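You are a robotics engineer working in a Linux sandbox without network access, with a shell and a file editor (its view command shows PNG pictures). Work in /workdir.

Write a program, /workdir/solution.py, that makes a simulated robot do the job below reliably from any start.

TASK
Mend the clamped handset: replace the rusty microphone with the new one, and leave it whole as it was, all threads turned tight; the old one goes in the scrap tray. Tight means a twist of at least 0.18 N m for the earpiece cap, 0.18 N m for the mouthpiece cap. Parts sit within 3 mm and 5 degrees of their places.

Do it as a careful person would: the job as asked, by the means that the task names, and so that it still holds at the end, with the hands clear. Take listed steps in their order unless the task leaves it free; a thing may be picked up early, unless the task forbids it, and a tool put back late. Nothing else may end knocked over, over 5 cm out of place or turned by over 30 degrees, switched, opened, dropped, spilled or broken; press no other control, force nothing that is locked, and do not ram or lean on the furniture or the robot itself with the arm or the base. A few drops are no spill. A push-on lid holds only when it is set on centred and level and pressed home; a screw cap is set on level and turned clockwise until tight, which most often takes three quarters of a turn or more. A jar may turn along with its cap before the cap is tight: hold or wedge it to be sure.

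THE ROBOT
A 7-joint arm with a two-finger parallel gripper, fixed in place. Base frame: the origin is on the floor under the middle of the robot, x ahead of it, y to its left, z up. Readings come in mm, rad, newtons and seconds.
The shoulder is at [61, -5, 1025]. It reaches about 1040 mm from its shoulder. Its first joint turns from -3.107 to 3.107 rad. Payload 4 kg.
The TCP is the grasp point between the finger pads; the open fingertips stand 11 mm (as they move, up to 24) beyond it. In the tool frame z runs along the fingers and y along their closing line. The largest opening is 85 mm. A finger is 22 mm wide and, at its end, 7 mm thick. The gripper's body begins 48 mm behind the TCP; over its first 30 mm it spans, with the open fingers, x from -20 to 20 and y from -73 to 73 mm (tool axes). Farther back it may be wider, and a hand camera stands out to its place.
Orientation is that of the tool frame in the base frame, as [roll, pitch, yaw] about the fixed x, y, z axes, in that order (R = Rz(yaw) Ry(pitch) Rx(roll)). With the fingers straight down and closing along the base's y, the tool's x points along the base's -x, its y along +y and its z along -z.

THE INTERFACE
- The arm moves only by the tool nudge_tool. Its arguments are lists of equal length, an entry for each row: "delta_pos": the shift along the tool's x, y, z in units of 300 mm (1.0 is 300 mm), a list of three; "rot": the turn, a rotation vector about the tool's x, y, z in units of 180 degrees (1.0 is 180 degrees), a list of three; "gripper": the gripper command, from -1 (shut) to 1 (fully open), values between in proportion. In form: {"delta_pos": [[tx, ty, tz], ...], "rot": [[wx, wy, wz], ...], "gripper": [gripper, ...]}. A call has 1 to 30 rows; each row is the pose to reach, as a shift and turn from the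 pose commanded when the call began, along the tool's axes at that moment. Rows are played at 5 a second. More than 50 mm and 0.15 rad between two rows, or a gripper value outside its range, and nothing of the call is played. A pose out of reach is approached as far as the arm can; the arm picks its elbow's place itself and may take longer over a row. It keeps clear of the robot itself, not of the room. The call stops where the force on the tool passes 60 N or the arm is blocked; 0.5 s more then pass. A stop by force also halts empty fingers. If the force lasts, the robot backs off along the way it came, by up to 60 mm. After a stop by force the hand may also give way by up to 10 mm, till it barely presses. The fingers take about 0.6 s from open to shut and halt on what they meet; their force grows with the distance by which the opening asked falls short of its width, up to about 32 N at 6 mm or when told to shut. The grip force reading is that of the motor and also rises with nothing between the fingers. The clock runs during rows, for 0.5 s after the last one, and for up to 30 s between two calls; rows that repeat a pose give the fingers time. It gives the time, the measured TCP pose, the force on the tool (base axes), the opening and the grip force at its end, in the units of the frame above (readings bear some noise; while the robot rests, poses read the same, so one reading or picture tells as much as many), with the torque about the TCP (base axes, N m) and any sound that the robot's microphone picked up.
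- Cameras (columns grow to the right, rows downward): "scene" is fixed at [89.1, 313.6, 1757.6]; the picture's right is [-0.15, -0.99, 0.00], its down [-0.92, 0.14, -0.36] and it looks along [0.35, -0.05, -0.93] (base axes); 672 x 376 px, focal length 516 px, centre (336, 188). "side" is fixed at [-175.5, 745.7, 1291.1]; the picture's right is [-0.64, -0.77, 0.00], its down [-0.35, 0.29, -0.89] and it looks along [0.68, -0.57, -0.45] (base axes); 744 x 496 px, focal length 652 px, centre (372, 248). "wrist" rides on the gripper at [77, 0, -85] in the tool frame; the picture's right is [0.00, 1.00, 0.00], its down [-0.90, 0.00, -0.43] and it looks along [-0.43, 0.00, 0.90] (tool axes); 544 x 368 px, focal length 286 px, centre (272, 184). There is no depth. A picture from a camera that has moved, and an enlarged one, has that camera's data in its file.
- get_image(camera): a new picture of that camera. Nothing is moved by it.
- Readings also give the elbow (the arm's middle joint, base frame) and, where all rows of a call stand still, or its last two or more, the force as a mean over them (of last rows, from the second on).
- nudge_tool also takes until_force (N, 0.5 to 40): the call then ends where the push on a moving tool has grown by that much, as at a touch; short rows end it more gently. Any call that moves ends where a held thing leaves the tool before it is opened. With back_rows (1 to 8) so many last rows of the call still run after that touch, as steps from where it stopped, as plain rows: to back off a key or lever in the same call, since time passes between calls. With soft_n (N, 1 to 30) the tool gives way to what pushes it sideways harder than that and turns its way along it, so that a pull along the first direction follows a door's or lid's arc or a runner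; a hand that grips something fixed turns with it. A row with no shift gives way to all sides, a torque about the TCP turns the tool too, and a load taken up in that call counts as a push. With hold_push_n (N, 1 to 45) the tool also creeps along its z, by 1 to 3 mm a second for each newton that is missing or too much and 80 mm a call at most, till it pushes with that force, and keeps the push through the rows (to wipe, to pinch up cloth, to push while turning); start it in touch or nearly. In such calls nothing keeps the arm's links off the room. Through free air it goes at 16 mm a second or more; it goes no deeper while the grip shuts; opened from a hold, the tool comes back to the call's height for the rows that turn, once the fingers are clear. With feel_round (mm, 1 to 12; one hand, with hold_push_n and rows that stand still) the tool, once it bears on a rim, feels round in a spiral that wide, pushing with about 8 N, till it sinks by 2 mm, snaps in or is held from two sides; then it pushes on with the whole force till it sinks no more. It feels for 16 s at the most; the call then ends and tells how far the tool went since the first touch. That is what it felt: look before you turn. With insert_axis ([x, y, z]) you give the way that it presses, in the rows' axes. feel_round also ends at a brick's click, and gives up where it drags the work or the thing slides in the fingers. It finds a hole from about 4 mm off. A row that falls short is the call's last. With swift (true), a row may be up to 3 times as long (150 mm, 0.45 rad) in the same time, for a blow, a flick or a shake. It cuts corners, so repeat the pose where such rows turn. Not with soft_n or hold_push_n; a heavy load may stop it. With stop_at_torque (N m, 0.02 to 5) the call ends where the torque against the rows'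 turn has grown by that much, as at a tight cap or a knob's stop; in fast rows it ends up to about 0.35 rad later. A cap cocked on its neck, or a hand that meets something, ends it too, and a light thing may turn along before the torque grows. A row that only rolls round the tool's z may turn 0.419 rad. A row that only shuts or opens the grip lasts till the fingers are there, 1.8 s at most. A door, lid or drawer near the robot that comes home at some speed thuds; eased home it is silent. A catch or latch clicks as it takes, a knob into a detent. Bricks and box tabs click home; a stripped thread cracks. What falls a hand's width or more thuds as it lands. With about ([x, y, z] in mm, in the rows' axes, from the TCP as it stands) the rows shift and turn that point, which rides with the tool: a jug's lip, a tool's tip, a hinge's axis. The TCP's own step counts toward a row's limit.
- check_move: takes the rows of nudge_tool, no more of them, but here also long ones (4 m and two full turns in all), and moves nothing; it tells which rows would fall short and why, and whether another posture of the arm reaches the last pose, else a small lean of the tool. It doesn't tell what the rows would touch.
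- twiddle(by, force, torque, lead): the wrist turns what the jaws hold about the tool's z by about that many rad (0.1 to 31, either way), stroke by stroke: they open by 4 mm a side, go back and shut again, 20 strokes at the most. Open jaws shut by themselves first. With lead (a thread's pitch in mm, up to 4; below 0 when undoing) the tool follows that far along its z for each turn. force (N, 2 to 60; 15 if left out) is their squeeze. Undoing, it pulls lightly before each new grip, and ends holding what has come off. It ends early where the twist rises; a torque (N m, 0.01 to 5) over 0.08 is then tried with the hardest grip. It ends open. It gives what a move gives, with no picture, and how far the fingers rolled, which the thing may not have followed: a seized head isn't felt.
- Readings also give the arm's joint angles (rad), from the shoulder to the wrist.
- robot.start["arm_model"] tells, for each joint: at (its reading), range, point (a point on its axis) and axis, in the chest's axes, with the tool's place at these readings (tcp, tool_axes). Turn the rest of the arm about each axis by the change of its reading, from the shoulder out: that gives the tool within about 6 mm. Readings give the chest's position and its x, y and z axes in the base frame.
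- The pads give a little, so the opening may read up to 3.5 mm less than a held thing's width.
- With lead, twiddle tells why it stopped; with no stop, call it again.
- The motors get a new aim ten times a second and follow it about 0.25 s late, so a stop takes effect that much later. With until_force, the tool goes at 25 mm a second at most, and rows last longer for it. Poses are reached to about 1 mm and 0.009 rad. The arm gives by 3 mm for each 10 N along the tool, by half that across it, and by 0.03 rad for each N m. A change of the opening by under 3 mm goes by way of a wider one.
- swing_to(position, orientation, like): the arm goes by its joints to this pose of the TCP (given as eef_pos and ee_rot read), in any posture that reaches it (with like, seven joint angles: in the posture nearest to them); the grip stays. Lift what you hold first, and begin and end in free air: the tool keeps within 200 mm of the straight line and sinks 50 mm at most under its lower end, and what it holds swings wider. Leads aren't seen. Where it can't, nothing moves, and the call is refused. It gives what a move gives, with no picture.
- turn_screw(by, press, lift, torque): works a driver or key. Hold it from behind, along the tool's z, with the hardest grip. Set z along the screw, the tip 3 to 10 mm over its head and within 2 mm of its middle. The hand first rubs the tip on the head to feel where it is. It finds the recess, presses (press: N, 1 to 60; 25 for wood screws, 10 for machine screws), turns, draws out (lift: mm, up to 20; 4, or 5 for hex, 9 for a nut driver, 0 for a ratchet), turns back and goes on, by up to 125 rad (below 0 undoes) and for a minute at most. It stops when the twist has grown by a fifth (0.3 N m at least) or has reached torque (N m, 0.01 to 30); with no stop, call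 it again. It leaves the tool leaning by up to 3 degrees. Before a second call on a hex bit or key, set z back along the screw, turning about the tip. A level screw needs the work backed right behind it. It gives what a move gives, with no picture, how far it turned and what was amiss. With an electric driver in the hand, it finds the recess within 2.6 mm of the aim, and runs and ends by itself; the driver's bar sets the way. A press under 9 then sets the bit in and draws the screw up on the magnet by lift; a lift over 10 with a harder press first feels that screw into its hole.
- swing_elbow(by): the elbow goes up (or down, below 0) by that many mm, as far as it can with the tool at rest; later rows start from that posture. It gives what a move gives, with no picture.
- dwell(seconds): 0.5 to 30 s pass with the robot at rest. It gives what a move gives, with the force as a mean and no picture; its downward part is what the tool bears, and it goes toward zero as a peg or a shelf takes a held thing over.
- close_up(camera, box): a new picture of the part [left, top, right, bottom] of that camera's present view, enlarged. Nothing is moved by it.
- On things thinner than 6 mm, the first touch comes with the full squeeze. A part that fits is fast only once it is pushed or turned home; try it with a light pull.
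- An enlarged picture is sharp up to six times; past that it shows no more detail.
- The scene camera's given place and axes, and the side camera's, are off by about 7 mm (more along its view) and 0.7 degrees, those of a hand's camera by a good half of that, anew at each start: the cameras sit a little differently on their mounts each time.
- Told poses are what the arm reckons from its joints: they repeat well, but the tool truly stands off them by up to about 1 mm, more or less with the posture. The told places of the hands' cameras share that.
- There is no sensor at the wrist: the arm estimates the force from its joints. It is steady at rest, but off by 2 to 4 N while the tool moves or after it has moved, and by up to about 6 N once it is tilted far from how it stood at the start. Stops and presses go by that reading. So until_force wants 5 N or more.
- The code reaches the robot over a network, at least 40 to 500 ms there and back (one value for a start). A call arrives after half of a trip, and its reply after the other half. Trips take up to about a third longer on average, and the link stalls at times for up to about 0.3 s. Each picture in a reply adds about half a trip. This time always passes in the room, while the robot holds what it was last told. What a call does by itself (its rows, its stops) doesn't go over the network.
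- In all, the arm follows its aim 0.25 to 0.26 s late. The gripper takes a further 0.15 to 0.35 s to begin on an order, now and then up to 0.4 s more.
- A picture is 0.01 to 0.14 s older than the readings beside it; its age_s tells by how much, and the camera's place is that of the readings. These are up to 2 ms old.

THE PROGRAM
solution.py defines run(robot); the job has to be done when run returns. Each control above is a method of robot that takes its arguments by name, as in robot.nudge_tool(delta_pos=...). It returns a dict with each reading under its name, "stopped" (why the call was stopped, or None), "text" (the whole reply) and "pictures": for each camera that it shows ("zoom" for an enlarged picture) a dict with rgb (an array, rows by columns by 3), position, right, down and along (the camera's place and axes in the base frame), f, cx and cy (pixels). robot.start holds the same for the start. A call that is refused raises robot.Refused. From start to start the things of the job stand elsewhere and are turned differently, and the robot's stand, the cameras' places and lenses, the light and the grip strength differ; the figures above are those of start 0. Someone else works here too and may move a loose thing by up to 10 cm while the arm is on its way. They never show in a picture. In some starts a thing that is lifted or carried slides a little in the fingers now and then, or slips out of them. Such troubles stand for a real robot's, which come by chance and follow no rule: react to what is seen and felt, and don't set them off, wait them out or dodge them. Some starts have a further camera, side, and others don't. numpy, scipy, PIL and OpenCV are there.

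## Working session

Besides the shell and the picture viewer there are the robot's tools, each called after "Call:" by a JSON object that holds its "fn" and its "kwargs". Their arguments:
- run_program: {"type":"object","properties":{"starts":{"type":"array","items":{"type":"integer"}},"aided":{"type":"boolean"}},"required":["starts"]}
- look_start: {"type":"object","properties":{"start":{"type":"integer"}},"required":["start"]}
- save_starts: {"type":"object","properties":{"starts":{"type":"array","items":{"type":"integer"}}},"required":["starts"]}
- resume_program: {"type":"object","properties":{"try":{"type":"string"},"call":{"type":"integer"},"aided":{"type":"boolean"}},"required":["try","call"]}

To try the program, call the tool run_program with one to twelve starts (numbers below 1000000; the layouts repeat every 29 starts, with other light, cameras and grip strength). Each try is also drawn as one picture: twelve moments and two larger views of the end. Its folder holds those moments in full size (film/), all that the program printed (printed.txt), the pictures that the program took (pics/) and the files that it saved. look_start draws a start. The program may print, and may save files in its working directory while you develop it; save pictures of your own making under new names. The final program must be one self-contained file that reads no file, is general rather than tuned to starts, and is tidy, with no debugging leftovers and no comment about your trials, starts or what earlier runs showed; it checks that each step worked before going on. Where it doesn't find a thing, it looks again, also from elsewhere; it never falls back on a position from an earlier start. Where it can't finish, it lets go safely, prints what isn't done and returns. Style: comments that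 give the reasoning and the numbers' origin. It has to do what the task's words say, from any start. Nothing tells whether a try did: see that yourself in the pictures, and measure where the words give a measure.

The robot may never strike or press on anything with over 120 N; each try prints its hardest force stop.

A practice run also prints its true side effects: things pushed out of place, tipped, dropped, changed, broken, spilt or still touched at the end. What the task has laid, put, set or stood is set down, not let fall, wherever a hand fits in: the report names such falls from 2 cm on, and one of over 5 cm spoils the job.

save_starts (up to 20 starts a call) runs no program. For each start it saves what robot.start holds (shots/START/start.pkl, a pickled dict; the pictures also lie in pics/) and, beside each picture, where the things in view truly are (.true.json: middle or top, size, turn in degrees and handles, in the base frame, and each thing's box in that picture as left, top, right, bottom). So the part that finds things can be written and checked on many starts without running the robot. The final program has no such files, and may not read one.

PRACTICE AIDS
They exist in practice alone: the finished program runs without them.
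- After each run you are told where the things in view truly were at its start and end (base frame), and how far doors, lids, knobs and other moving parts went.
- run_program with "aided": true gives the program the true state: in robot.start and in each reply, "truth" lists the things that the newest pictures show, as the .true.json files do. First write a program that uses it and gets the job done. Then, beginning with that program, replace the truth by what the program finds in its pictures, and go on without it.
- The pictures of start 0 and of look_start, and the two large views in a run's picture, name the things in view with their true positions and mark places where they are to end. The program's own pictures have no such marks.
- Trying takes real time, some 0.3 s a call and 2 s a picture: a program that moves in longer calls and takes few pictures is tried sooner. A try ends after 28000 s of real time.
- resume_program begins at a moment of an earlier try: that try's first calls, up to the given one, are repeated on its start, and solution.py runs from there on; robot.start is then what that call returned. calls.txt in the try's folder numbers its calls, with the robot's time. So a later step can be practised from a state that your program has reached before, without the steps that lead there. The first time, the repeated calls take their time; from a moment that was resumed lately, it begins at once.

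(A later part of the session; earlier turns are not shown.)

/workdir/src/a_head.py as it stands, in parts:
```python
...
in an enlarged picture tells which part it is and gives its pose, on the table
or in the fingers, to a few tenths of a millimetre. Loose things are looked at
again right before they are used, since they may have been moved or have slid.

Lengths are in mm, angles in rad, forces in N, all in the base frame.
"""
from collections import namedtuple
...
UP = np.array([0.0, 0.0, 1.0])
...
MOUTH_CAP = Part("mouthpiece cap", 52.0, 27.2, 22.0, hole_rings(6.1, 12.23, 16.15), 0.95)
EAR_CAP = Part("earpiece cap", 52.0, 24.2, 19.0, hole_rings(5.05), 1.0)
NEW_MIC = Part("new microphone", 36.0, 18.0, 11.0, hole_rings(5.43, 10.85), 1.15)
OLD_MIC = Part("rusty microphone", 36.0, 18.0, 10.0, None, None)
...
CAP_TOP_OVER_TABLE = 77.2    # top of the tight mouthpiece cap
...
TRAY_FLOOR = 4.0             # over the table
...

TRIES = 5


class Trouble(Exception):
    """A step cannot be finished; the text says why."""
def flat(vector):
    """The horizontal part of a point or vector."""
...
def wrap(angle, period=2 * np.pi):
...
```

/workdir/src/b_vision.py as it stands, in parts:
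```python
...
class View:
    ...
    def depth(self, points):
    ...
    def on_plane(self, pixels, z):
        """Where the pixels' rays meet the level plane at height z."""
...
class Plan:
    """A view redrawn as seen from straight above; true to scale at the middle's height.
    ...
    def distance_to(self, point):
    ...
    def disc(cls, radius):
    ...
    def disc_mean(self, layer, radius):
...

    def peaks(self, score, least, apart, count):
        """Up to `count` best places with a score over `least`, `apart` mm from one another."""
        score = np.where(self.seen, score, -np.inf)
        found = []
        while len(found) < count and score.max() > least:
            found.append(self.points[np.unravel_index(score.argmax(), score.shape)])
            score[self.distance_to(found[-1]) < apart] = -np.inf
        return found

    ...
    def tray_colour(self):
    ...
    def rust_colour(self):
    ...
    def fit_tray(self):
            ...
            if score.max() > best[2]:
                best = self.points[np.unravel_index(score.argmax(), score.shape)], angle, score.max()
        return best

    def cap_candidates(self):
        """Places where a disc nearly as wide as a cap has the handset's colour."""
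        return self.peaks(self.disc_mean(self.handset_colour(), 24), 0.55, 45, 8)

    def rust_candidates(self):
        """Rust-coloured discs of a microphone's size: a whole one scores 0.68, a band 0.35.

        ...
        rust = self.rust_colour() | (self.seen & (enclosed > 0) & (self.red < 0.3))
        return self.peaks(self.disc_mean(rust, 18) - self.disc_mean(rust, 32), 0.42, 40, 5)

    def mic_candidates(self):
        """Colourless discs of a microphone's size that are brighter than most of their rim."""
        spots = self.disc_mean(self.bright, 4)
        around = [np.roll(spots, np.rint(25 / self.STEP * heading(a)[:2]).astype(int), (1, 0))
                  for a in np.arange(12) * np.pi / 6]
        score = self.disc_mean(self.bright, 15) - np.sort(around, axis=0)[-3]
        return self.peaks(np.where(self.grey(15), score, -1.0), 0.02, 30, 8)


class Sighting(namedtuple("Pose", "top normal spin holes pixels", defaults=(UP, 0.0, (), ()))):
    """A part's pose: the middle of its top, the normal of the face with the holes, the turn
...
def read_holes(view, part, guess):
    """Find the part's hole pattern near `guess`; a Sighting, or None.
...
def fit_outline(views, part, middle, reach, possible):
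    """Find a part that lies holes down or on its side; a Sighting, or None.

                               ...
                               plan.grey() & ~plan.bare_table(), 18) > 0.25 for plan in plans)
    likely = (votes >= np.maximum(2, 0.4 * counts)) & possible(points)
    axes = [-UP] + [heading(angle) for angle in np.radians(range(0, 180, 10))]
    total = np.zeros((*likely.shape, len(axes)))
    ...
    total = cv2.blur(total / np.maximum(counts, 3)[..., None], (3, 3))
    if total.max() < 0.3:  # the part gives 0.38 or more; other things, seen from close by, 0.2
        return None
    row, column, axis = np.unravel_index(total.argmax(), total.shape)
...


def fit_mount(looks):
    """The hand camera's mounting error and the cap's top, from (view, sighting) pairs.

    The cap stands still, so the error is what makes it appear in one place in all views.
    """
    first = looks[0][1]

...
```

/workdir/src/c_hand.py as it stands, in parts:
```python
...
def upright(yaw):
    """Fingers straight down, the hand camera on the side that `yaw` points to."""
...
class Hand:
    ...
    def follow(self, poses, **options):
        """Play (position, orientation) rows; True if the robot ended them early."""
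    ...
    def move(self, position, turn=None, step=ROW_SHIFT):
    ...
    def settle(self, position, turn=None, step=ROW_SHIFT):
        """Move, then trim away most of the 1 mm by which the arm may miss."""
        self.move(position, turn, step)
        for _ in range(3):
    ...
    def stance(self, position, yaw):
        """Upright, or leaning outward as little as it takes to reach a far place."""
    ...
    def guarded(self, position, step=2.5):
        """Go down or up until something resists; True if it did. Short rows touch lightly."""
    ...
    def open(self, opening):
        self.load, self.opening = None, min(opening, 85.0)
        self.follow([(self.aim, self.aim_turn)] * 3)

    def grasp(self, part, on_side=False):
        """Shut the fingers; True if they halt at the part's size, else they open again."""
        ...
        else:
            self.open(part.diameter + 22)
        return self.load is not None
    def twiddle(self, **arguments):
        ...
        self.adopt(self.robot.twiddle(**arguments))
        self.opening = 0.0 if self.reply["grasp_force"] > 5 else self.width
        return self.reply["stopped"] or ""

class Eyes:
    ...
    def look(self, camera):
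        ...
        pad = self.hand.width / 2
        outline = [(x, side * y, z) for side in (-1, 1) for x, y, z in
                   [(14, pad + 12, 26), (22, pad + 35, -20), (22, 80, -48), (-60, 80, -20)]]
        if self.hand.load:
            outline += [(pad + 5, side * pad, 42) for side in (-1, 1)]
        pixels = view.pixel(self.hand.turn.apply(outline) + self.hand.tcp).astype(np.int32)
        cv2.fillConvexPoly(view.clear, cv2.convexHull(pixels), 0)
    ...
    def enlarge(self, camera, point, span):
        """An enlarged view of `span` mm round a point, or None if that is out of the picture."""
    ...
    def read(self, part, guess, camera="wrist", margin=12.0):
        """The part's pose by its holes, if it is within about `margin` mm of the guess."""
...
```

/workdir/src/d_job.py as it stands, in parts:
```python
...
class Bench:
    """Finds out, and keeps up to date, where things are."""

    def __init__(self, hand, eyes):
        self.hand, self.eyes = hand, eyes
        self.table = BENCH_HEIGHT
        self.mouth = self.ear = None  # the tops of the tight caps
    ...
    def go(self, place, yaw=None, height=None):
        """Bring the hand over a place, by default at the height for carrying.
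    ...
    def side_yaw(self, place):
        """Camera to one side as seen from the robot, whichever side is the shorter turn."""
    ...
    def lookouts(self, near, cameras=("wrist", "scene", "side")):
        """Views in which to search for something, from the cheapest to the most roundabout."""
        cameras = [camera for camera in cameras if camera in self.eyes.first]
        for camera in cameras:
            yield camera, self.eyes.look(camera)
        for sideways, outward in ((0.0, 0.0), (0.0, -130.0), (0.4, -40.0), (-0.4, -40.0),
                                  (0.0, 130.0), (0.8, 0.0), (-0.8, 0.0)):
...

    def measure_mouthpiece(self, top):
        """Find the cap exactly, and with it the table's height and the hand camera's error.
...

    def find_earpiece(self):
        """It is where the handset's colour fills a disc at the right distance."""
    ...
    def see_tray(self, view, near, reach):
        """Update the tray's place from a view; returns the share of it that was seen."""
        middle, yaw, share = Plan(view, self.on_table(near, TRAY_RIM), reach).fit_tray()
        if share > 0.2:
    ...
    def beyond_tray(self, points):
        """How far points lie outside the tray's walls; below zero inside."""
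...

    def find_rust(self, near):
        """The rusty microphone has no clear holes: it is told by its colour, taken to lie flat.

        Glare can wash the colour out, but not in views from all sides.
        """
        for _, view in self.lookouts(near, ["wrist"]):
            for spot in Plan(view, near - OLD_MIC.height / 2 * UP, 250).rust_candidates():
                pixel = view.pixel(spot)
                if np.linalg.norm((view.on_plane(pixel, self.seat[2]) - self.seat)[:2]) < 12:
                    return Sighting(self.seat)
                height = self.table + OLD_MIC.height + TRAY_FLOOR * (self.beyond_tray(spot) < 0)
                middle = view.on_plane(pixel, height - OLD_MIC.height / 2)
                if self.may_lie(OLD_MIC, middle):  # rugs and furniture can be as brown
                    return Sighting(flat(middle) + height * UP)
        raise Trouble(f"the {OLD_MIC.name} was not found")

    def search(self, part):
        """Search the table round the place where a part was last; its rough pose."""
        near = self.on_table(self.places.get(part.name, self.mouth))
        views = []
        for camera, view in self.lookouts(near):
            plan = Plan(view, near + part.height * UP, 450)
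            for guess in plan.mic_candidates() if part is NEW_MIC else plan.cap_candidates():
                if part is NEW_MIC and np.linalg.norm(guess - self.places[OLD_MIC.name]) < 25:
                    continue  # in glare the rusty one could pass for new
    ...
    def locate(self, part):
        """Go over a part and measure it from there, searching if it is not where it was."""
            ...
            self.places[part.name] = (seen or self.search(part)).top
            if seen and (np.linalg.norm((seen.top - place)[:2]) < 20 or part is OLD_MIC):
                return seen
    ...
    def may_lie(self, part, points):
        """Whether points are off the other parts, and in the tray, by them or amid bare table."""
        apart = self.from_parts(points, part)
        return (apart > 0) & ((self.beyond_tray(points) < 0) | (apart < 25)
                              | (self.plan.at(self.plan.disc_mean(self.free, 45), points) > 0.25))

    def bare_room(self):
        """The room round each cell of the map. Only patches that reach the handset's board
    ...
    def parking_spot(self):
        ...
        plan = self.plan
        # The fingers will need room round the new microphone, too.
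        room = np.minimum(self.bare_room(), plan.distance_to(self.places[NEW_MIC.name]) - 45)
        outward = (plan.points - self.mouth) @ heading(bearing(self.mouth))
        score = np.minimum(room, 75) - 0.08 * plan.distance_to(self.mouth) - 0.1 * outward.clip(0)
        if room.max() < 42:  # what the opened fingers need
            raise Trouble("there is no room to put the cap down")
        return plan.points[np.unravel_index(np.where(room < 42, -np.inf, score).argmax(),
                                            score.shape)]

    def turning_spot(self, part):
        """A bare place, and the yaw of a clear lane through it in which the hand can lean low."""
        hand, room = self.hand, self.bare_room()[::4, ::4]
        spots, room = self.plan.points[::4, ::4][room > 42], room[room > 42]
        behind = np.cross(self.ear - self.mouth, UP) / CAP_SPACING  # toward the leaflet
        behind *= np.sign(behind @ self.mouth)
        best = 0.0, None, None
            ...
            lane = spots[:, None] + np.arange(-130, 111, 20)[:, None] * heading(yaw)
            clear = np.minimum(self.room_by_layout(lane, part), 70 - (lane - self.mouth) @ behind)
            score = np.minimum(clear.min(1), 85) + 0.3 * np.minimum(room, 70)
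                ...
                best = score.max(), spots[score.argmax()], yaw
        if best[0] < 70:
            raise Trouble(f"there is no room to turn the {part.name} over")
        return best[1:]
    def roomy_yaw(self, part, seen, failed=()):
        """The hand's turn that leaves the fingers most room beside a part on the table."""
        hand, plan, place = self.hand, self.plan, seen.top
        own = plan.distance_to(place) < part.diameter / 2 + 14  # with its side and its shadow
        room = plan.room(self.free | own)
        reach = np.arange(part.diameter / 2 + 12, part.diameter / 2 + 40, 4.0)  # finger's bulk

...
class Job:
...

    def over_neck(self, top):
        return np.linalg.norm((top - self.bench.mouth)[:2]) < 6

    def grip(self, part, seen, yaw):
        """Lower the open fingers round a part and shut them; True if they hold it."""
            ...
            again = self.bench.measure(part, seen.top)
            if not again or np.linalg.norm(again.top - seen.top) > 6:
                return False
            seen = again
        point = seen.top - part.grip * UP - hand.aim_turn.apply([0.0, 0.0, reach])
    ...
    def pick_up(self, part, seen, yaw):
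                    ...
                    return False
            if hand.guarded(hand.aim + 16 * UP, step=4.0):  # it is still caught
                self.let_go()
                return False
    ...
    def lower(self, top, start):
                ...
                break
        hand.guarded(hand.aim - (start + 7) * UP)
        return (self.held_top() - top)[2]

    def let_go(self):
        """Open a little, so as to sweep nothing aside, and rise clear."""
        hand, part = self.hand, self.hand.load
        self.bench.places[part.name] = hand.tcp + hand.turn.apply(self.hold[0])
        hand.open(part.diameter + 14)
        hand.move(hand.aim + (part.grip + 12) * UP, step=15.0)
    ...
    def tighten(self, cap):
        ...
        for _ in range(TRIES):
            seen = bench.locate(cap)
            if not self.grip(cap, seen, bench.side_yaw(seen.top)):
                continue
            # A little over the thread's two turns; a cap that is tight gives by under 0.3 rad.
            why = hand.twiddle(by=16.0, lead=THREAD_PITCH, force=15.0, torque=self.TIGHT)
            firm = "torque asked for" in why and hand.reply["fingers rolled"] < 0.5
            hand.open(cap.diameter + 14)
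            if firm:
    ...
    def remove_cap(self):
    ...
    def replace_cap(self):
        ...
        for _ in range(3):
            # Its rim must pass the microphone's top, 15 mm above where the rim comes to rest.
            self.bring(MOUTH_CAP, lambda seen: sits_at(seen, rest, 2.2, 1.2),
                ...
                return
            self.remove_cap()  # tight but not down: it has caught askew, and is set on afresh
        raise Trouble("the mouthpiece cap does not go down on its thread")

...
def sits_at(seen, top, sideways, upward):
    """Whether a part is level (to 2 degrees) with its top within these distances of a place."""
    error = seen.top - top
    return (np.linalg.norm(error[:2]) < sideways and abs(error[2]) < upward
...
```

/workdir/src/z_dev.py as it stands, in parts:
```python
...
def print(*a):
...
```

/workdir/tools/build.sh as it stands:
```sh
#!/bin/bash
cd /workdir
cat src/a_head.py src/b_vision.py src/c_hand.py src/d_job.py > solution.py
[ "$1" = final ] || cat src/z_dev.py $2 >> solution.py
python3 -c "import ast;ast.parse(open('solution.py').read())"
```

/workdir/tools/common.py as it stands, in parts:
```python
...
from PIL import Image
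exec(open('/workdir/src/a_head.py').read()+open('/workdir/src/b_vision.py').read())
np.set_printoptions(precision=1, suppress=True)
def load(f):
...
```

```bash
cd /workdir && cat > tools/seat.py <<'E'
exec(open('/workdir/tools/common.py').read())
import re,os
for run in sorted(glob.glob('runs/01[3-9]_start*')+glob.glob('runs/02*_start*')):
    lf=run+'/log.txt' if os.path.exists(run+'/log.txt') else run+'/printed.txt'
    L=open(lf).read()
    m=re.search(r'TRUE mouthpiece cap \[([\d.]+), ([\d.]+)',L)
    if not m: continue
    seat=np.array([float(m[1]),float(m[2]),811.])
    out=[]
    for f in sorted(glob.glob(run+'/pics/*_wrist.png')):
        v=load(f)
        if v.origin[2]>970 or abs(np.linalg.norm((v.origin-seat)[:2])-77)>10: continue
        pl=Plan(v,seat-9*UP,250)
        enclosed = cv2.morphologyEx(pl.tray_colour().astype(np.uint8), cv2.MORPH_CLOSE, pl.disc(26), borderValue=0)
        rust = pl.rust_colour() | (pl.seen & (enclosed > 0) & (pl.red < 0.3))
        sc=pl.disc_mean(rust, 18) - pl.disc_mean(rust, 32)
        p2=Plan(v,seat,60)
        near=pl.distance_to(seat)<20
        k=p2.distance_to(seat)<13
        out.append('%s: %.2f d%.2f r%.2f y%.2f'%(f[-13:-10],sc[near].max(),p2.rust_colour()[k].mean(),np.median(p2.red[k]),np.median(p2.yellow[k])))
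    print(run[5:],' | '.join(out[:3]))
E
python3 tools/seat.py
```

```text
013_start17 074: 0.52 d0.82 r0.45 y0.45 | 075: 0.52 d0.83 r0.45 y0.46
013_start22 096: 0.56 d0.82 r0.44 y0.44 | 097: 0.57 d0.82 r0.44 y0.46
013_start25 072: 0.54 d0.82 r0.46 y0.47 | 073: 0.54 d0.82 r0.46 y0.49 | 096: 0.01 d0.04 r0.09 y0.33
013_start5 065: 0.53 d0.83 r0.46 y0.49 | 066: 0.53 d0.83 r0.45 y0.47
014_start10 
014_start11 
014_start12 058: 0.56 d0.85 r0.49 y0.52 | 073: 0.57 d0.85 r0.48 y0.52 | 074: 0.57 d0.87 r0.49 y0.53
014_start13 058: 0.57 d0.85 r0.45 y0.49 | 059: 0.57 d0.84 r0.45 y0.50
015_start10 066: 0.59 d0.86 r0.46 y0.50 | 067: 0.59 d0.85 r0.46 y0.50
015_start11 063: 0.49 d0.85 r0.49 y0.54 | 064: 0.49 d0.85 r0.48 y0.56
015_start12 066: 0.56 d0.82 r0.46 y0.47 | 114: 0.00 d0.00 r0.05 y0.03
015_start13 063: 0.57 d0.84 r0.46 y0.49 | 064: 0.58 d0.84 r0.46 y0.51
015_start14 065: 0.58 d0.85 r0.44 y0.44 | 066: 0.58 d0.84 r0.44 y0.43
015_start15 062: 0.53 d0.81 r0.45 y0.49
015_start16 058: 0.51 d0.80 r0.44 y0.48 | 059: 0.51 d0.80 r0.44 y0.46
015_start18 063: 0.48 d0.85 r0.44 y0.45 | 064: 0.48 d0.85 r0.44 y0.44
015_start19 061: 0.56 d0.85 r0.48 y0.54 | 062: 0.56 d0.85 r0.48 y0.54 | 117: 0.00 d0.00 r0.12 y0.14
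015_start20 059: 0.56 d0.82 r0.43 y0.45 | 060: 0.56 d0.82 r0.42 y0.43
015_start21 060: 0.53 d0.85 r0.49 y0.53 | 061: 0.53 d0.85 r0.49 y0.54
015_start23 064: 0.53 d0.83 r0.44 y0.48 | 065: 0.53 d0.84 r0.45 y0.50
016_start10 055: 0.57 d0.85 r0.47 y0.51
016_start11 058: 0.50 d0.83 r0.48 y0.52 | 059: 0.49 d0.83 r0.49 y0.54 | 119: 0.02 d0.00 r0.09 y0.36
017_start10 060: 0.59 d0.87 r0.46 y0.49 | 061: 0.59 d0.86 r0.45 y0.49 | 310: 0.00 d0.00 r0.19 y0.26
017_start11 066: 0.50 d0.83 r0.49 y0.53 | 067: 0.50 d0.82 r0.49 y0.56
018_start10 061: 0.59 d0.85 r0.46 y0.50 | 062: 0.59 d0.85 r0.46 y0.50
018_start12 063: 0.56 d0.82 r0.46 y0.46 | 064: 0.56 d0.82 r0.45 y0.46
018_start13 063: 0.57 d0.84 r0.45 y0.49 | 064: 0.57 d0.84 r0.46 y0.51
018_start5 065: 0.53 d0.83 r0.46 y0.50 | 066: 0.53 d0.84 r0.46 y0.48
019_start24 078: 0.53 d0.82 r0.43 y0.45 | 079: 0.52 d0.82 r0.44 y0.47
019_start26 067: 0.56 d0.81 r0.42 y0.37 | 068: 0.55 d0.80 r0.41 y0.37
019_start27 060: 0.55 d0.82 r0.46 y0.47
019_start28 062: 0.54 d0.84 r0.46 y0.51 | 063: 0.54 d0.84 r0.46 y0.51 | 113: 0.00 d0.00 r0.21 y0.32
019_start30 059: 0.49 d0.86 r0.46 y0.48
019_start33 093: 0.54 d0.83 r0.46 y0.48 | 094: 0.54 d0.82 r0.45 y0.47
019_start36 059: 0.52 d0.82 r0.42 y0.43 | 060: 0.52 d0.82 r0.42 y0.42
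019_start38 061: 0.53 d0.82 r0.45 y0.48 | 062: 0.53 d0.82 r0.45 y0.46
020_start13 063: 0.57 d0.85 r0.45 y0.49 | 064: 0.57 d0.82 r0.45 y0.50 | 413: 0.00 d0.00 r0.01 y0.00
020_start2 071: 0.53 d0.82 r0.49 y0.54 | 072: 0.53 d0.82 r0.49 y0.54 | 098: 0.01 d0.00 r0.07 y0.27
020_start24 078: 0.52 d0.82 r0.44 y0.45 | 079: 0.52 d0.80 r0.44 y0.46
020_start26 065: 0.56 d0.80 r0.43 y0.38 | 066: 0.57 d0.80 r0.41 y0.38 | 316: 0.00 d0.00 r0.07 y0.28
020_start27 064: 0.55 d0.79 r0.45 y0.48
020_start28 062: 0.54 d0.82 r0.45 y0.48 | 063: 0.54 d0.81 r0.45 y0.48 | 064: 0.54 d0.82 r0.45 y0.47
020_start7 066: 0.53 d0.82 r0.44 y0.44 | 067: 0.53 d0.82 r0.45 y0.45
020_start9 064: 0.53 d0.80 r0.45 y0.47 | 065: 0.53 d0.81 r0.45 y0.47
```

```bash
cd /workdir && python3 - <<'E'
p='src/d_job.py'
s=open(p).read()
old=s[s.index("    def find_rust(self, near):"):s.index("    def search(self, part):")]
new='''    def find_rust(self, near):
        """The rusty microphone has no clear holes: it is told by its colour, taken to lie flat.

        Glare can wash the colour out, but not from all sides. Floor and furniture can be as
        brown, but seem to shift from view to view: it must be where expected, or be seen twice.
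        """
        expected = [near]
        for _, view in self.lookouts(near, ["wrist"]):
            tops = []
            for spot in Plan(view, near - OLD_MIC.height / 2 * UP, 250).rust_candidates():
                pixel = view.pixel(spot)
                if np.linalg.norm((view.on_plane(pixel, self.seat[2]) - self.seat)[:2]) < 12:
                    return Sighting(self.seat)
                height = self.table + OLD_MIC.height + TRAY_FLOOR * (self.beyond_tray(spot) < 0)
                middle = view.on_plane(pixel, height - OLD_MIC.height / 2)
                if self.may_lie(OLD_MIC, middle):
                    tops.append(flat(middle) + height * UP)
            for top in tops:
                if np.linalg.norm((top - expected)[:, :2], axis=1).min() < 12:
                    return Sighting(top)
            expected += tops
        raise Trouble(f"the {OLD_MIC.name} was not found")

'''
s=s.replace(old,new)
s=s.replace("if seen and (np.linalg.norm((seen.top - place)[:2]) < 20 or part is OLD_MIC):","if seen and np.linalg.norm((seen.top - place)[:2]) < 20:")
open(p,'w').write(s)
p='src/b_vision.py'
s=open(p).read()
s=s.replace("self.disc_mean(rust, 32), 0.42, 40, 5)","self.disc_mean(rust, 32), 0.42, 40, 8)")
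open(p,'w').write(s)
E
cat > tools/fuzz.py <<'E'
exec(open('/workdir/tools/common.py').read())
import warnings, traceback, random
warnings.simplefilter('error')
random.seed(1); rng=np.random.default_rng(1)
zs=glob.glob('runs/02*_start*/pics/*_zoom.png')+glob.glob('runs/017*/pics/*_zoom.png'); random.shuffle(zs)
bad=0;n=0;t=time.time()
def attempt(tag,f):
    global bad,n
    n+=1
    try: return f()
    except Exception as e:
        bad+=1; print(tag,traceback.format_exc()[-420:])
for f in zs[:500]:
    v=load(f)
    for part in (MOUTH_CAP,EAR_CAP,NEW_MIC):
        z=rng.choice([758,767,811,817,860])
        g=v.on_plane(v.centre*0+np.array(v.rgb.shape[1::-1])/2,z)
        if v.depth(g)<30: continue
        attempt(f,lambda:read_holes(v,part,g))
v=load(zs[0]); g=v.on_plane(np.array(v.rgb.shape[1::-1])/2,770)
w=load('runs/020_start28/pics/062_wrist.png')
for name,mk in dict(black=lambda s:np.zeros(s,np.uint8),white=lambda s:np.full(s,255,np.uint8),red=lambda s:np.zeros(s,np.uint8)+np.uint8([200,0,0]),noise=lambda s:rng.integers(0,255,s,dtype=np.uint8)).items():
    v.rgb=mk(v.rgb.shape); w.rgb=mk(w.rgb.shape)
    for part in (MOUTH_CAP,EAR_CAP,NEW_MIC): attempt(name,lambda:read_holes(v,part,g))
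    c=np.array([583,308,740.])
    pl=attempt(name,lambda:Plan(w,c,300))
    for m in ('bare_table','fit_tray','cap_candidates','rust_candidates','mic_candidates'): attempt(name+m,getattr(pl,m))
    attempt(name+'outl',lambda:fit_outline([w,w,w],NEW_MIC,c,50,lambda P:np.ones(P.shape[:-1],bool)))
    attempt(name+'outl',lambda:fit_outline([w,w,w],MOUTH_CAP,c,50,lambda P:np.zeros(P.shape[:-1],bool)))
print(n,bad,time.time()-t)
E
timeout 550 python3 tools/fuzz.py 2>&1 | tail -40
```

```text
Traceback (most recent call last):
  File "<string>", line 6, in load
ResourceWarning: unclosed file <_io.TextIOWrapper name='runs/020_start26/pics/206_zoom.json' mode='r' encoding='UTF-8'>
Exception ignored in: <_io.FileIO name='runs/020_start28/pics/051_zoom.json' mode='rb' closefd=True>
Traceback (most recent call last):
  File "<string>", line 6, in load
ResourceWarning: unclosed file <_io.TextIOWrapper name='runs/020_start28/pics/051_zoom.json' mode='r' encoding='UTF-8'>
Exception ignored in: <_io.FileIO name='runs/020_start2/pics/772_zoom.json' mode='rb' closefd=True>
Traceback (most recent call last):
  File "<string>", line 6, in load
ResourceWarning: unclosed file <_io.TextIOWrapper name='runs/020_start2/pics/772_zoom.json' mode='r' encoding='UTF-8'>
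Exception ignored in: <_io.FileIO name='runs/020_start9/pics/524_zoom.json' mode='rb' closefd=True>
Traceback (most recent call last):
  File "<string>", line 6, in load
ResourceWarning: unclosed file <_io.TextIOWrapper name='runs/020_start9/pics/524_zoom.json' mode='r' encoding='UTF-8'>
Exception ignored in: <_io.FileIO name='runs/020_start2/pics/389_zoom.json' mode='rb' closefd=True>
Traceback (most recent call last):
  File "<string>", line 6, in load
ResourceWarning: unclosed file <_io.TextIOWrapper name='runs/020_start2/pics/389_zoom.json' mode='r' encoding='UTF-8'>
Exception ignored in: <_io.FileIO name='runs/020_start24/pics/206_zoom.json' mode='rb' closefd=True>
Traceback (most recent call last):
  File "<string>", line 6, in load
ResourceWarning: unclosed file <_io.TextIOWrapper name='runs/020_start24/pics/206_zoom.json' mode='r' encoding='UTF-8'>
Exception ignored in: <_io.FileIO name='runs/020_start27/pics/249_zoom.json' mode='rb' closefd=True>
Traceback (most recent call last):
  File "<string>", line 6, in load
ResourceWarning: unclosed file <_io.TextIOWrapper name='runs/020_start27/pics/249_zoom.json' mode='r' encoding='UTF-8'>
Exception ignored in: <_io.FileIO name='runs/020_start27/pics/308_zoom.json' mode='rb' closefd=True>
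Traceback (most recent call last):
  File "<string>", line 6, in load
ResourceWarning: unclosed file <_io.TextIOWrapper name='runs/020_start27/pics/308_zoom.json' mode='r' encoding='UTF-8'>
Exception ignored in: <_io.FileIO name='runs/017_start10/pics/342_zoom.json' mode='rb' closefd=True>
Traceback (most recent call last):
  File "<string>", line 6, in load
ResourceWarning: unclosed file <_io.TextIOWrapper name='runs/017_start10/pics/342_zoom.json' mode='r' encoding='UTF-8'>
Exception ignored in: <_io.FileIO name='runs/020_start28/pics/062_wrist.json' mode='rb' closefd=True>
Traceback (most recent call last):
  File "<string>", line 6, in load
ResourceWarning: unclosed file <_io.TextIOWrapper name='runs/020_start28/pics/062_wrist.json' mode='r' encoding='UTF-8'>
1534 0 86.27927160263062
```

```bash
cd /workdir && cat > tools/looks.py <<'E'
exec(open('/workdir/tools/common.py').read())
import re,os
seen=set()
for run in sorted(glob.glob('runs/01[3-9]_start*')+glob.glob('runs/02*_start*'),reverse=True):
    st=run.split('start')[1]
    if st in seen: continue
    seen.add(st)
    lf=run+'/log.txt' if os.path.exists(run+'/log.txt') else run+'/printed.txt'
    m=re.search(r'TRUE mouthpiece cap \[([\d.]+), ([\d.]+)',open(lf).read())
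    if not m: continue
    top=np.array([float(m[1]),float(m[2]),817.]); out=[]; looks=[]
    for f in sorted(glob.glob(run+'/pics/*_zoom.png'))[:16]:
        v=load(f)
        if np.linalg.norm(v.origin-top)<230 and len(out)<6:
            s=read_holes(v,MOUTH_CAP,top); out.append(len(s.holes) if s else 0)
            if s: looks.append((v,s))
    e,t,mis=fit_mount(looks)
    print(run[5:],out,t-top,round(mis,2))
E
python3 tools/looks.py
```

```text
020_start9 [37, 37, 37, 37, 37, 37] [-0.5 -0.1  0.4] 0.06
020_start7 [37, 37, 37, 37, 37, 37] [ 0.1 -0.  -0.2] 0.07
020_start28 [37, 37, 37, 37, 37, 37] [-0.4 -0.5 -0.4] 0.06
020_start27 [37, 37, 37, 37, 37, 37] [ 0.2 -1.   0.8] 0.09
020_start26 [37, 37, 37, 37, 37, 37] [ 0.3  0.2 -0. ] 0.08
020_start24 [37, 37, 37, 37, 37, 37] [-0.3 -0.7  0.7] 0.06
020_start2 [37, 37, 37, 37, 37, 37] [-0.8 -0.8  1. ] 0.1
020_start13 [37, 37, 37, 37, 37, 37] [ 0.3  0.  -0.2] 0.09
019_start38 [37, 37, 37, 37, 37, 37] [-0.9  0.2  0.2] 0.08
019_start36 [37, 37, 37, 37, 37, 37] [ 0.6 -0.2  0.5] 0.08
019_start33 [37, 37, 37, 37, 37, 37] [-0.9 -0.4  0.6] 0.09
019_start30 [37, 37, 37, 37, 37, 37] [ 0.  -0.   2.1] 0.12
018_start5 [37, 37, 37, 37, 37, 37] [-0.5 -0.3  0.3] 0.1
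018_start12 [37, 37, 37, 37, 37, 37] [-0.2  0.6 -0.1] 0.06
018_start10 [37, 37, 37, 37, 37, 37] [-0.1  0.1  0.5] 0.04
017_start11 [37, 37, 37, 37, 37, 37] [0.  0.5 0.2] 0.11
015_start23 [37, 37, 37, 37, 37, 37] [ 0.4 -0.6  0.2] 0.08
015_start21 [37, 37, 37, 37, 37, 37] [0.4 1.  0.2] 0.1
015_start20 [37, 37, 37, 37, 37, 37] [-0.6  0.9 -1.2] 0.06
015_start19 [37, 37, 37, 37, 37, 37] [-0.2 -0.1 -0.2] 0.1
015_start18 [37, 37, 37, 37, 37, 37] [-0.3  0.2  0.4] 0.09
015_start16 [37, 37, 37, 37, 37, 37] [-0.2  0.3  0.6] 0.05
015_start15 [37, 37, 37, 37, 37, 37] [0.7 0.2 0.5] 0.08
015_start14 [37, 37, 37, 37, 37, 37] [-0.8 -0.6 -0.7] 0.06
013_start25 [37, 37, 37, 37, 37, 37] [-0.1 -0.4  0.2] 0.1
013_start22 [37, 37, 37, 37, 37, 37] [-0.6 -0.3 -0.4] 0.04
013_start17 [37, 37, 37, 37, 37, 37] [-0.  -0.1  0.2] 0.12
```

```bash
cd /workdir && cp -r src src_bak_1440 && python3 - <<'E'
def edit(p, pairs):
    s=open(p).read()
    for a,b in pairs:
        assert s.count(a)>=1, (p,a)
        s=s.replace(a,b)
    open(p,'w').write(s)

edit('src/a_head.py',[
('''or in the fingers, to a few tenths of a millimetre. Loose things are looked at
again right before they are used, since they may have been moved or have slid.
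''','''or in the fingers, to a few tenths of a millimetre. Loose things are looked at
again right before they are used, since they may have been moved or have slid.
A part that slips out of the fingers is searched for and, if it has fallen over,
is told by its outline and turned upright.
'''),
('''TRIES = 5
''','''# How much wider than a part the fingers open. To take it: 11 mm a side, for a rough aim.
# To let go: twice what the pads give on each side, so as to sweep nothing aside.
TAKING_GAP, LEAVING_GAP = 22.0, 14.0

TRIES = 5  # for a step that can fail by chance
'''),
])

edit('src/b_vision.py',[
('''        """Places where a disc nearly as wide as a cap has the handset's colour."""
''','''        """Places where most of a disc nearly as wide as a cap has the handset's colour."""
'''),
('''        """Colourless discs of a microphone's size that are brighter than most of their rim."""
''','''        """Colourless discs of a microphone's size that are brighter than most of their rim.

        Any that are 2 % brighter will do, as their holes are read afterwards.
        """
'''),
('''    likely = (votes >= np.maximum(2, 0.4 * counts)) & possible(points)
''','''    # To save time, fit only where several views show the part's colour.
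    likely = (votes >= np.maximum(2, 0.4 * counts)) & possible(points)
'''),
('''    if total.max() < 0.3:  # the part gives 0.38 or more; other things, seen from close by, 0.2
''','''    if total.max() < 0.3:  # a part's outline matches by 0.4 to 0.9, chance edges by about 0.2
'''),
('''    The cap stands still, so the error is what makes it appear in one place in all views.
''','''    The cap stands still, so the error is what makes it appear in one place in all views.
    Also returns the misfit that is left, in mm.
'''),
])

edit('src/c_hand.py',[
('self.open(part.diameter + 22)','self.open(part.diameter + TAKING_GAP)'),
('''        """Move, then trim away most of the 1 mm by which the arm may miss."""
''','''        """Move, then trim away the 1 mm by which the arm may miss; in part, not to overshoot."""
'''),
('''        self.follow([(self.aim, self.aim_turn)] * 3)

    def grasp''','''        self.follow([(self.aim, self.aim_turn)] * 3)  # the fingers take up to three rows' time

    def grasp'''),
('''        self.opening = 0.0 if self.reply["grasp_force"] > 5 else self.width
''','''        # Keep the fingers as it has left them: shut on a cap that has come off, or open.
        self.opening = 0.0 if self.reply["grasp_force"] > 5 else self.width
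'''),
('''        outline = [(x, side * y, z) for side in (-1, 1) for x, y, z in
''','''        corners = [(x, side * y, z) for side in (-1, 1) for x, y, z in
'''),
('outline += [(pad + 5','corners += [(pad + 5'),
('self.hand.turn.apply(outline)','self.hand.turn.apply(corners)'),
])

s=open('src/d_job.py').read()
old=s[s.index("    def measure_mouthpiece(self, top):"):s.index("    def find_earpiece(self):")]
new='''    def look_from_all_sides(self, top, yaw):
        """Views of the mouthpiece cap, each with the holes that were found in it.

        Opposite sides tell the camera's sideways error, two leans its error along the
        fingers, and two distances its error in aim. At 55 mm the fingertips are 44 mm clear.
        """
        hand, looks = self.hand, []
        for side, distance, tilt in ((0, 110, 0.0), (0, 55, 0.3), (0, 55, -0.3), (0, 55, 0.0),
                                     (np.pi, 55, 0.0), (np.pi, 110, 0.0)):
            if abs(wrap(yaw + side - hand.yaw)) > 1.0:
                self.go(top, yaw + side)
            turn = (hand.stance(top + distance * UP, yaw + side)
                    * Rotation.from_rotvec([0.0, tilt, 0.0]))
            hand.move(top - turn.apply([0.0, 0.0, distance]), turn)
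            view = self.eyes.enlarge("wrist", top, MOUTH_CAP.diameter + 24)
            seen = view and read_holes(view, MOUTH_CAP, top)
            if seen:
                looks.append((view, seen))
        return looks

    def measure_mouthpiece(self, top):
        """Find the cap exactly, and with it the table's height and the hand camera's error."""
        self.table = top[2] - CAP_TOP_OVER_TABLE
        for swing in (0.0, 0.4, -0.4):  # glare that spoils the views moves with the camera
            looks = self.look_from_all_sides(top, self.side_yaw(top) + swing)
            if len(looks) < 5:
                continue
            error, mouth, misfit = fit_mount(looks)
            if misfit < 0.6:  # holes fit to about 0.1 mm
                self.eyes.mount_error, self.mouth = error, mouth
                self.table = mouth[2] - CAP_TOP_OVER_TABLE
                self.places = {MOUTH_CAP.name: mouth, OLD_MIC.name: self.seat}
                return
        raise Trouble("the mouthpiece cap was not seen well enough")

'''
open('src/d_job.py','w').write(s.replace(old,new))

edit('src/d_job.py',[
('part.diameter + 22','part.diameter + TAKING_GAP'),
('part.diameter + 14','part.diameter + LEAVING_GAP'),
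('cap.diameter + 14','cap.diameter + LEAVING_GAP'),
('''        """Views in which to search for something, from the cheapest to the most roundabout."""
''','''        """Views in which to search for something, from the cheapest to the most roundabout.

        The places overlap by about half a picture, and stay within the arm's easy reach.
        """
'''),
('''        """Update the tray's place from a view; returns the share of it that was seen."""
''','''        """Update the tray's place if a fifth of it shows; returns the share that was seen."""
'''),
('''            if seen and np.linalg.norm((seen.top - place)[:2]) < 20:
''','''            if seen and np.linalg.norm((seen.top - place)[:2]) < 20:  # else go right over it
'''),
('''        """Whether points are off the other parts, and in the tray, by them or amid bare table."""
''','''        """Whether points are off the other parts, and in the tray, by them or amid bare table.

        The board reaches some 25 mm past the handset. The part itself may be in the map, so a
        quarter of its surroundings being bare is enough.
        """
'''),
('''        # The fingers will need room round the new microphone, too.
''','''        # The fingers will need room round the new microphone, too: its radius and a finger's bulk.
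'''),
('''        score = np.minimum(room, 75) - 0.08''','''        # Room counts up to the hand's half width; the distances only break ties.
        score = np.minimum(room, 75) - 0.08'''),
('''        if room.max() < 42:  # what the opened fingers need
''','''        if room.max() < self.FINGER_ROOM:
'''),
('''        return plan.points[np.unravel_index(np.where(room < 42, -np.inf, score).argmax(),
                                            score.shape)]
''','''        score[room < self.FINGER_ROOM] = -np.inf
        return plan.points[np.unravel_index(score.argmax(), score.shape)]
'''),
('''        hand, room = self.hand, self.bare_room()[::4, ::4]
        spots, room = self.plan.points[::4, ::4][room > 42], room[room > 42]
''','''        hand, room = self.hand, self.bare_room()[::4, ::4]
        roomy = room > self.FINGER_ROOM
        spots, room = self.plan.points[::4, ::4][roomy], room[roomy]
'''),
('''            clear = np.minimum(self.room_by_layout''','''            # The leaflet's foot is taken to be 70 mm behind the handset, which is on the safe side.
            clear = np.minimum(self.room_by_layout'''),
('''        if best[0] < 70:
''','''        if best[0] < 70:  # less would bring the leaning hand over other things
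'''),
('''        """The hand's turn that leaves the fingers most room beside a part on the table."""
''','''        """The hand's turn that leaves the fingers most room beside a part on the table.

        The merit is in mm of room, of which 25 is ample; the other terms are weighed against that.
        """
'''),
('''    """Finds out, and keeps up to date, where things are."""

''','''    """Finds out, and keeps up to date, where things are."""

    FINGER_ROOM = 42.0  # the radius that the opened fingers need round a cap's middle

'''),
('''            seen = bench.locate(cap)
            if not self.grip(cap, seen, bench.side_yaw(seen.top)):
''','''            seen = bench.locate(cap)
            if cap is MOUTH_CAP and not self.over_neck(seen.top):
                return seen  # it has been taken off again
            if not self.grip(cap, seen, bench.side_yaw(seen.top)):
'''),
('''            self.remove_cap()  # tight but not down: it has caught askew, and is set on afresh
''','''            self.remove_cap()  # if tight but not down, it has caught askew: set it on afresh
'''),
('''        """Open a little, so as to sweep nothing aside, and rise clear."""
''','''        """Open a little and rise till the fingertips are 12 mm over the part."""
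'''),
('''    def over_neck(self, top):
''','''    def over_neck(self, top):
        """Whether a part's top is on the mouthpiece's axis, to twice the 3 mm that are allowed."""
'''),
('''            if not again or np.linalg.norm(again.top - seen.top) > 6:
                return False
''','''            if not again or np.linalg.norm(again.top - seen.top) > 6:
                return False  # it has been moved meanwhile
'''),
('''            if hand.guarded(hand.aim + 16 * UP, step=4.0):  # it is still caught
''','''            # Ease it out of the neck, or off the microphone; let go if it is still caught.
            if hand.guarded(hand.aim + 16 * UP, step=4.0):
'''),
('''        hand.guarded(hand.aim - (start + 7) * UP)
''','''        hand.guarded(hand.aim - (start + 7) * UP)  # aim past the place, so as to get the touch
'''),
('''    """Whether a part is level (to 2 degrees) with its top within these distances of a place."""
''','''    """Whether a part is level with its top within these distances of a place.

    They and the 2 degrees are the 3 mm and 5 degrees asked, less a margin for the measurement.
    """
'''),
('''            # Its rim must pass''','''            # Its rim must pass'''),
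])
E
tools/build.sh final && awk 'length>100{print FILENAME": "FNR": "length}' solution.py; python3 -m pyflakes solution.py 2>&1 | head; python3 -m pycodestyle --max-line-length=100 solution.py 2>&1 | head; wc -l solution.py; grep -n -i -E "start [0-9]|trial|run [0-9]|debug|earlier" solution.py
```

```text
solution.py: 216: 101
python3.13: No module named pyflakes
python3.13: No module named pycodestyle
1345 solution.py
286:    and stray dots do no harm. The best trials are then stretched, as a lean would show.
292:    trials = (ends[:, :1] + ends[:, 1:]) / 2 + np.diff(ends) / across * (holes @ [1, 1j, 0])
293:    trials = np.stack([trials.real, trials.imag], axis=-1)
294:    votes = (slack - tree.query(trials)[0]).clip(0).sum(1)
297:    for trial in trials[np.argsort(-votes)[:12]]:
299:            gaps, partners = tree.query(trial)
302:            trial = model @ mapping
```

```bash
cd /workdir && python3 - <<'E'
def edit(p, pairs):
    s=open(p).read()
    for a,b in pairs:
        assert s.count(a)>=1, (p,a)
        s=s.replace(a,b)
    open(p,'w').write(s)
edit('src/b_vision.py',[
('''                best = self.points[np.unravel_index(score.argmax(), score.shape)], angle, score.max()
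''','''                best = self.best(score), angle, score.max()
'''),
('''            found.append(self.points[np.unravel_index(score.argmax(), score.shape)])
''','''            found.append(self.best(score))
'''),
('''    def peaks(self, score, least, apart, count):
''','''    def best(self, score):
        return self.points[np.unravel_index(score.argmax(), score.shape)]

    def peaks(self, score, least, apart, count):
'''),
('The best trials are then','The best placings are then'),
('''    trials = (ends[:, :1] + ends[:, 1:]) / 2 + np.diff(ends) / across * (holes @ [1, 1j, 0])
    trials = np.stack([trials.real, trials.imag], axis=-1)
''','''    placings = (ends[:, :1] + ends[:, 1:]) / 2 + np.diff(ends) / across * (holes @ [1, 1j, 0])
    placings = np.stack([placings.real, placings.imag], axis=-1)
'''),
('tree.query(trials)','tree.query(placings)'),
('for trial in trials[','for placing in placings['),
('tree.query(trial)','tree.query(placing)'),
('trial = model @ mapping','placing = model @ mapping'),
])
edit('src/d_job.py',[
('return plan.points[np.unravel_index(score.argmax(), score.shape)]','return plan.best(score)'),
("# The leaflet's foot is taken to be 70 mm behind the handset, which is on the safe side.","# Further than 70 mm behind the handset, it would come near the leaflet."),
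("At 55 mm the fingertips are 44 mm clear.","The fingertips stay about 40 mm clear."),
])
E
tools/build.sh final && awk 'length>100{print FILENAME": "FNR": "length}' solution.py
python3 - <<'E'
import ast,re,collections
src=open('/workdir/solution.py').read(); t=ast.parse(src)
words=collections.Counter(re.findall(r'\w+',src))
for n in ast.walk(t):
    if isinstance(n,(ast.FunctionDef,ast.ClassDef)) and words[n.name]<2: print('unused def',n.name)
    if isinstance(n,ast.FunctionDef):
        st={x.id for x in ast.walk(n) if isinstance(x,ast.Name) and isinstance(x.ctx,ast.Store)}|{a.arg for a in n.args.args}
        ld={x.id for x in ast.walk(n) if isinstance(x,ast.Name) and isinstance(x.ctx,ast.Load)}
        for u in st-ld-{'_','self','cls'}: print('unused local',n.name,u)
for n in t.body:
    if isinstance(n,ast.Assign):
        for x in ast.walk(n.targets[0]):
            if isinstance(x,ast.Name) and words[x.id]<2: print('unused',x.id)
E
cp solution.py final_candidate1.py; tools/build.sh
```

```text
unused def run
```

Call:
{"fn": "run_program", "kwargs": {"starts": [28,22,12,24], "aided": true}}

```text
start 28: the program ran to its end; ended at 343 s after 152 calls; force stops 0; side effects: none; picture: runs/021_start28/film.png
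truly, at the start (base frame, mm): new microphone middle [494.0, 249.0, 749.0], turned -35.0 degrees; earpiece cap middle [477.0, 414.0, 802.0], turned -45.0 degrees; mouthpiece cap middle [583.0, 308.0, 803.0], turned -45.0 degrees; scrap tray top [348.0, 466.0, 744.0], turned 166.0 degrees; scrap tray middle [348.0, 466.0, 755.0], turned -14.0 degrees; blue lead middle [158.0, 568.0, 742.0]; blue plug middle [260.0, 631.0, 744.0], turned -45.0 degrees
truly, at the end (base frame, mm): new microphone middle [583.0, 308.0, 802.0], turned -34.0 degrees; earpiece cap middle [477.0, 414.0, 802.0], turned -49.0 degrees; mouthpiece cap middle [583.0, 308.0, 803.0], turned 2.0 degrees; rusty microphone middle [346.0, 465.0, 753.0], turned -45.0 degrees; scrap tray top [349.0, 467.0, 744.0], turned 166.0 degrees; scrap tray middle [349.0, 467.0, 755.0], turned -14.0 degrees; handset leaflet middle [658.0, 563.0, 873.0], turned -49.0 degrees; pocket router middle [342.0, 703.0, 768.0], turned -45.0 degrees; blue plug middle [260.0, 631.0, 744.0], turned -45.0 degrees; television power button middle [725.0, 725.0, 1060.0], slid to -0.0 (shut 0.0, open 2.0); blue lead middle [158.0, 568.0, 742.0]; blue plug middle [220.0, 670.0, 744.0], turned -45.0 degrees
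truly, parts that move: television power button slides from 0 (shut) to 2 (open) mm: -0 at the start, -0 to -0 on the way, -0 at the end
t=342.8 calls=152 overlook=2 find_tray=1 search:new=1 parking_spot=2 locate:mouthpiece=7 pick_up:mouthpiece=2 lower=4 locate:rusty=2 find_rust=2 pick_up:rusty=1 locate:new=2 pick_up:new=1 tighten:mouthpiece=1 tighten:earpiece=1 locate:earpiece=2

start 22: the program ran to its end; ended at 399 s after 172 calls; force stops 0; side effects: none; picture: runs/021_start22/film.png
truly, at the start (base frame, mm): new microphone middle [492.0, 377.0, 749.0], turned 25.0 degrees; earpiece cap middle [407.0, 343.0, 802.0], turned -45.0 degrees; mouthpiece cap middle [513.0, 237.0, 803.0], turned -45.0 degrees; scrap tray top [317.0, 195.0, 744.0], turned 130.0 degrees; scrap tray middle [317.0, 195.0, 755.0], turned -50.0 degrees; handset leaflet middle [634.0, 492.0, 873.0], turned -35.0 degrees
truly, at the end (base frame, mm): new microphone middle [513.0, 237.0, 802.0], turned 8.0 degrees; earpiece cap middle [407.0, 343.0, 802.0], turned -49.0 degrees; mouthpiece cap middle [513.0, 237.0, 803.0], turned 4.0 degrees; rusty microphone middle [319.0, 196.0, 753.0], turned -42.0 degrees; scrap tray top [317.0, 195.0, 744.0], turned 130.0 degrees; scrap tray middle [317.0, 195.0, 755.0], turned -50.0 degrees; handset leaflet middle [634.0, 492.0, 873.0], turned -35.0 degrees; pocket router middle [272.0, 632.0, 768.0], turned -45.0 degrees; blue plug middle [189.0, 560.0, 744.0], turned -45.0 degrees; television power button middle [655.0, 654.0, 1060.0], slid to -0.0 (shut 0.0, open 2.0); blue lead middle [87.0, 497.0, 742.0]; blue plug middle [150.0, 599.0, 744.0], turned -45.0 degrees
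truly, parts that move: television power button slides from 0 (shut) to 2 (open) mm: -0 at the start, -0 to -0 on the way, -0 at the end
t=398.4 calls=172 overlook=3 find_tray=1 search:new=1 parking_spot=2 locate:mouthpiece=7 pick_up:mouthpiece=2 lower=4 locate:rusty=2 find_rust=2 pick_up:rusty=1 locate:new=2 pick_up:new=1 tighten:mouthpiece=1 tighten:earpiece=1 locate:earpiece=2

start 12: the program ran to its end; ended at 327 s after 240 calls; force stops 0; side effects: none; picture: runs/021_start12/film.png
truly, at the start (base frame, mm): new microphone middle [418.0, 211.0, 749.0], turned -127.0 degrees; earpiece cap middle [442.0, 378.0, 802.0], turned -45.0 degrees; mouthpiece cap middle [548.0, 272.0, 803.0], turned -45.0 degrees; scrap tray top [305.0, 297.0, 744.0], turned 140.0 degrees; scrap tray middle [305.0, 297.0, 755.0], turned -40.0 degrees; blue lead middle [122.0, 533.0, 742.0]; blue plug middle [225.0, 595.0, 744.0], turned -45.0 degrees; pocket router middle [307.0, 668.0, 768.0], turned -45.0 degrees; blue plug middle [185.0, 635.0, 744.0], turned -45.0 degrees; handset leaflet middle [596.0, 544.0, 873.0], turned -58.0 degrees; travel speaker middle [232.0, 734.0, 775.0], turned -45.0 degrees; green plug middle [136.0, 684.0, 744.0], turned -45.0 degrees
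truly, at the end (base frame, mm): new microphone middle [382.0, 188.0, 749.0], turned 15.0 degrees; earpiece cap middle [442.0, 378.0, 802.0], turned -45.0 degrees; mouthpiece cap middle [562.0, 131.0, 754.0], turned 3.0 degrees; rusty microphone middle [304.0, 296.0, 753.0], turned -45.0 degrees; scrap tray top [305.0, 297.0, 744.0], turned 140.0 degrees
truly, parts that move: television power button slides from 0 (shut) to 2 (open) mm: -0 at the start, -0 to -0 on the way, -0 at the end
the new microphone slipped out of the fingers; looking for it
Stopped: the new microphone was not found. Not done: seat the new microphone; screw the mouthpiece cap on tight; make sure that the earpiece cap is tight
t=326.4 calls=240 overlook=10 find_tray=1 search:new=2 parking_spot=2 locate:mouthpiece=2 pick_up:mouthpiece=1 lower=2 locate:rusty=2 find_rust=2 pick_up:rusty=1 locate:new=2 pick_up:new=1

start 24: the program ran to its end; ended at 364 s after 169 calls; force stops 0; side effects: none; picture: runs/021_start24/film.png
truly, at the start (base frame, mm): new microphone middle [627.0, 232.0, 749.0], turned 134.0 degrees; earpiece cap middle [407.0, 414.0, 802.0], turned -45.0 degrees; mouthpiece cap middle [513.0, 308.0, 803.0], turned -45.0 degrees; scrap tray top [326.0, 267.0, 744.0], turned 84.0 degrees; scrap tray middle [326.0, 267.0, 755.0], turned -96.0 degrees; handset leaflet middle [587.0, 527.0, 873.0], turned -38.0 degrees
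truly, at the end (base frame, mm): new microphone middle [512.0, 308.0, 802.0], turned 145.0 degrees; earpiece cap middle [407.0, 414.0, 802.0], turned -47.0 degrees; mouthpiece cap middle [513.0, 308.0, 803.0], turned 14.0 degrees; rusty microphone middle [327.0, 268.0, 753.0], turned -45.0 degrees; scrap tray top [326.0, 267.0, 744.0], turned 84.0 degrees; handset leaflet middle [587.0, 527.0, 873.0], turned -38.0 degrees; scrap tray middle [326.0, 267.0, 755.0], turned -96.0 degrees; pocket router middle [272.0, 703.0, 768.0], turned -45.0 degrees; blue plug middle [189.0, 631.0, 744.0], turned -45.0 degrees; television power button middle [654.0, 725.0, 1060.0], slid to -0.0 (shut 0.0, open 2.0); blue lead middle [87.0, 568.0, 742.0]; blue plug middle [150.0, 670.0, 744.0], turned -45.0 degrees
truly, parts that move: television power button slides from 0 (shut) to 2 (open) mm: -0 at the start, -0 to -0 on the way, -0 at the end
t=363.6 calls=169 overlook=2 find_tray=1 search:new=1 parking_spot=2 locate:mouthpiece=7 pick_up:mouthpiece=2 lower=4 locate:rusty=2 find_rust=2 pick_up:rusty=1 locate:new=2 pick_up:new=1 tighten:mouthpiece=1 tighten:earpiece=1 locate:earpiece=2
```

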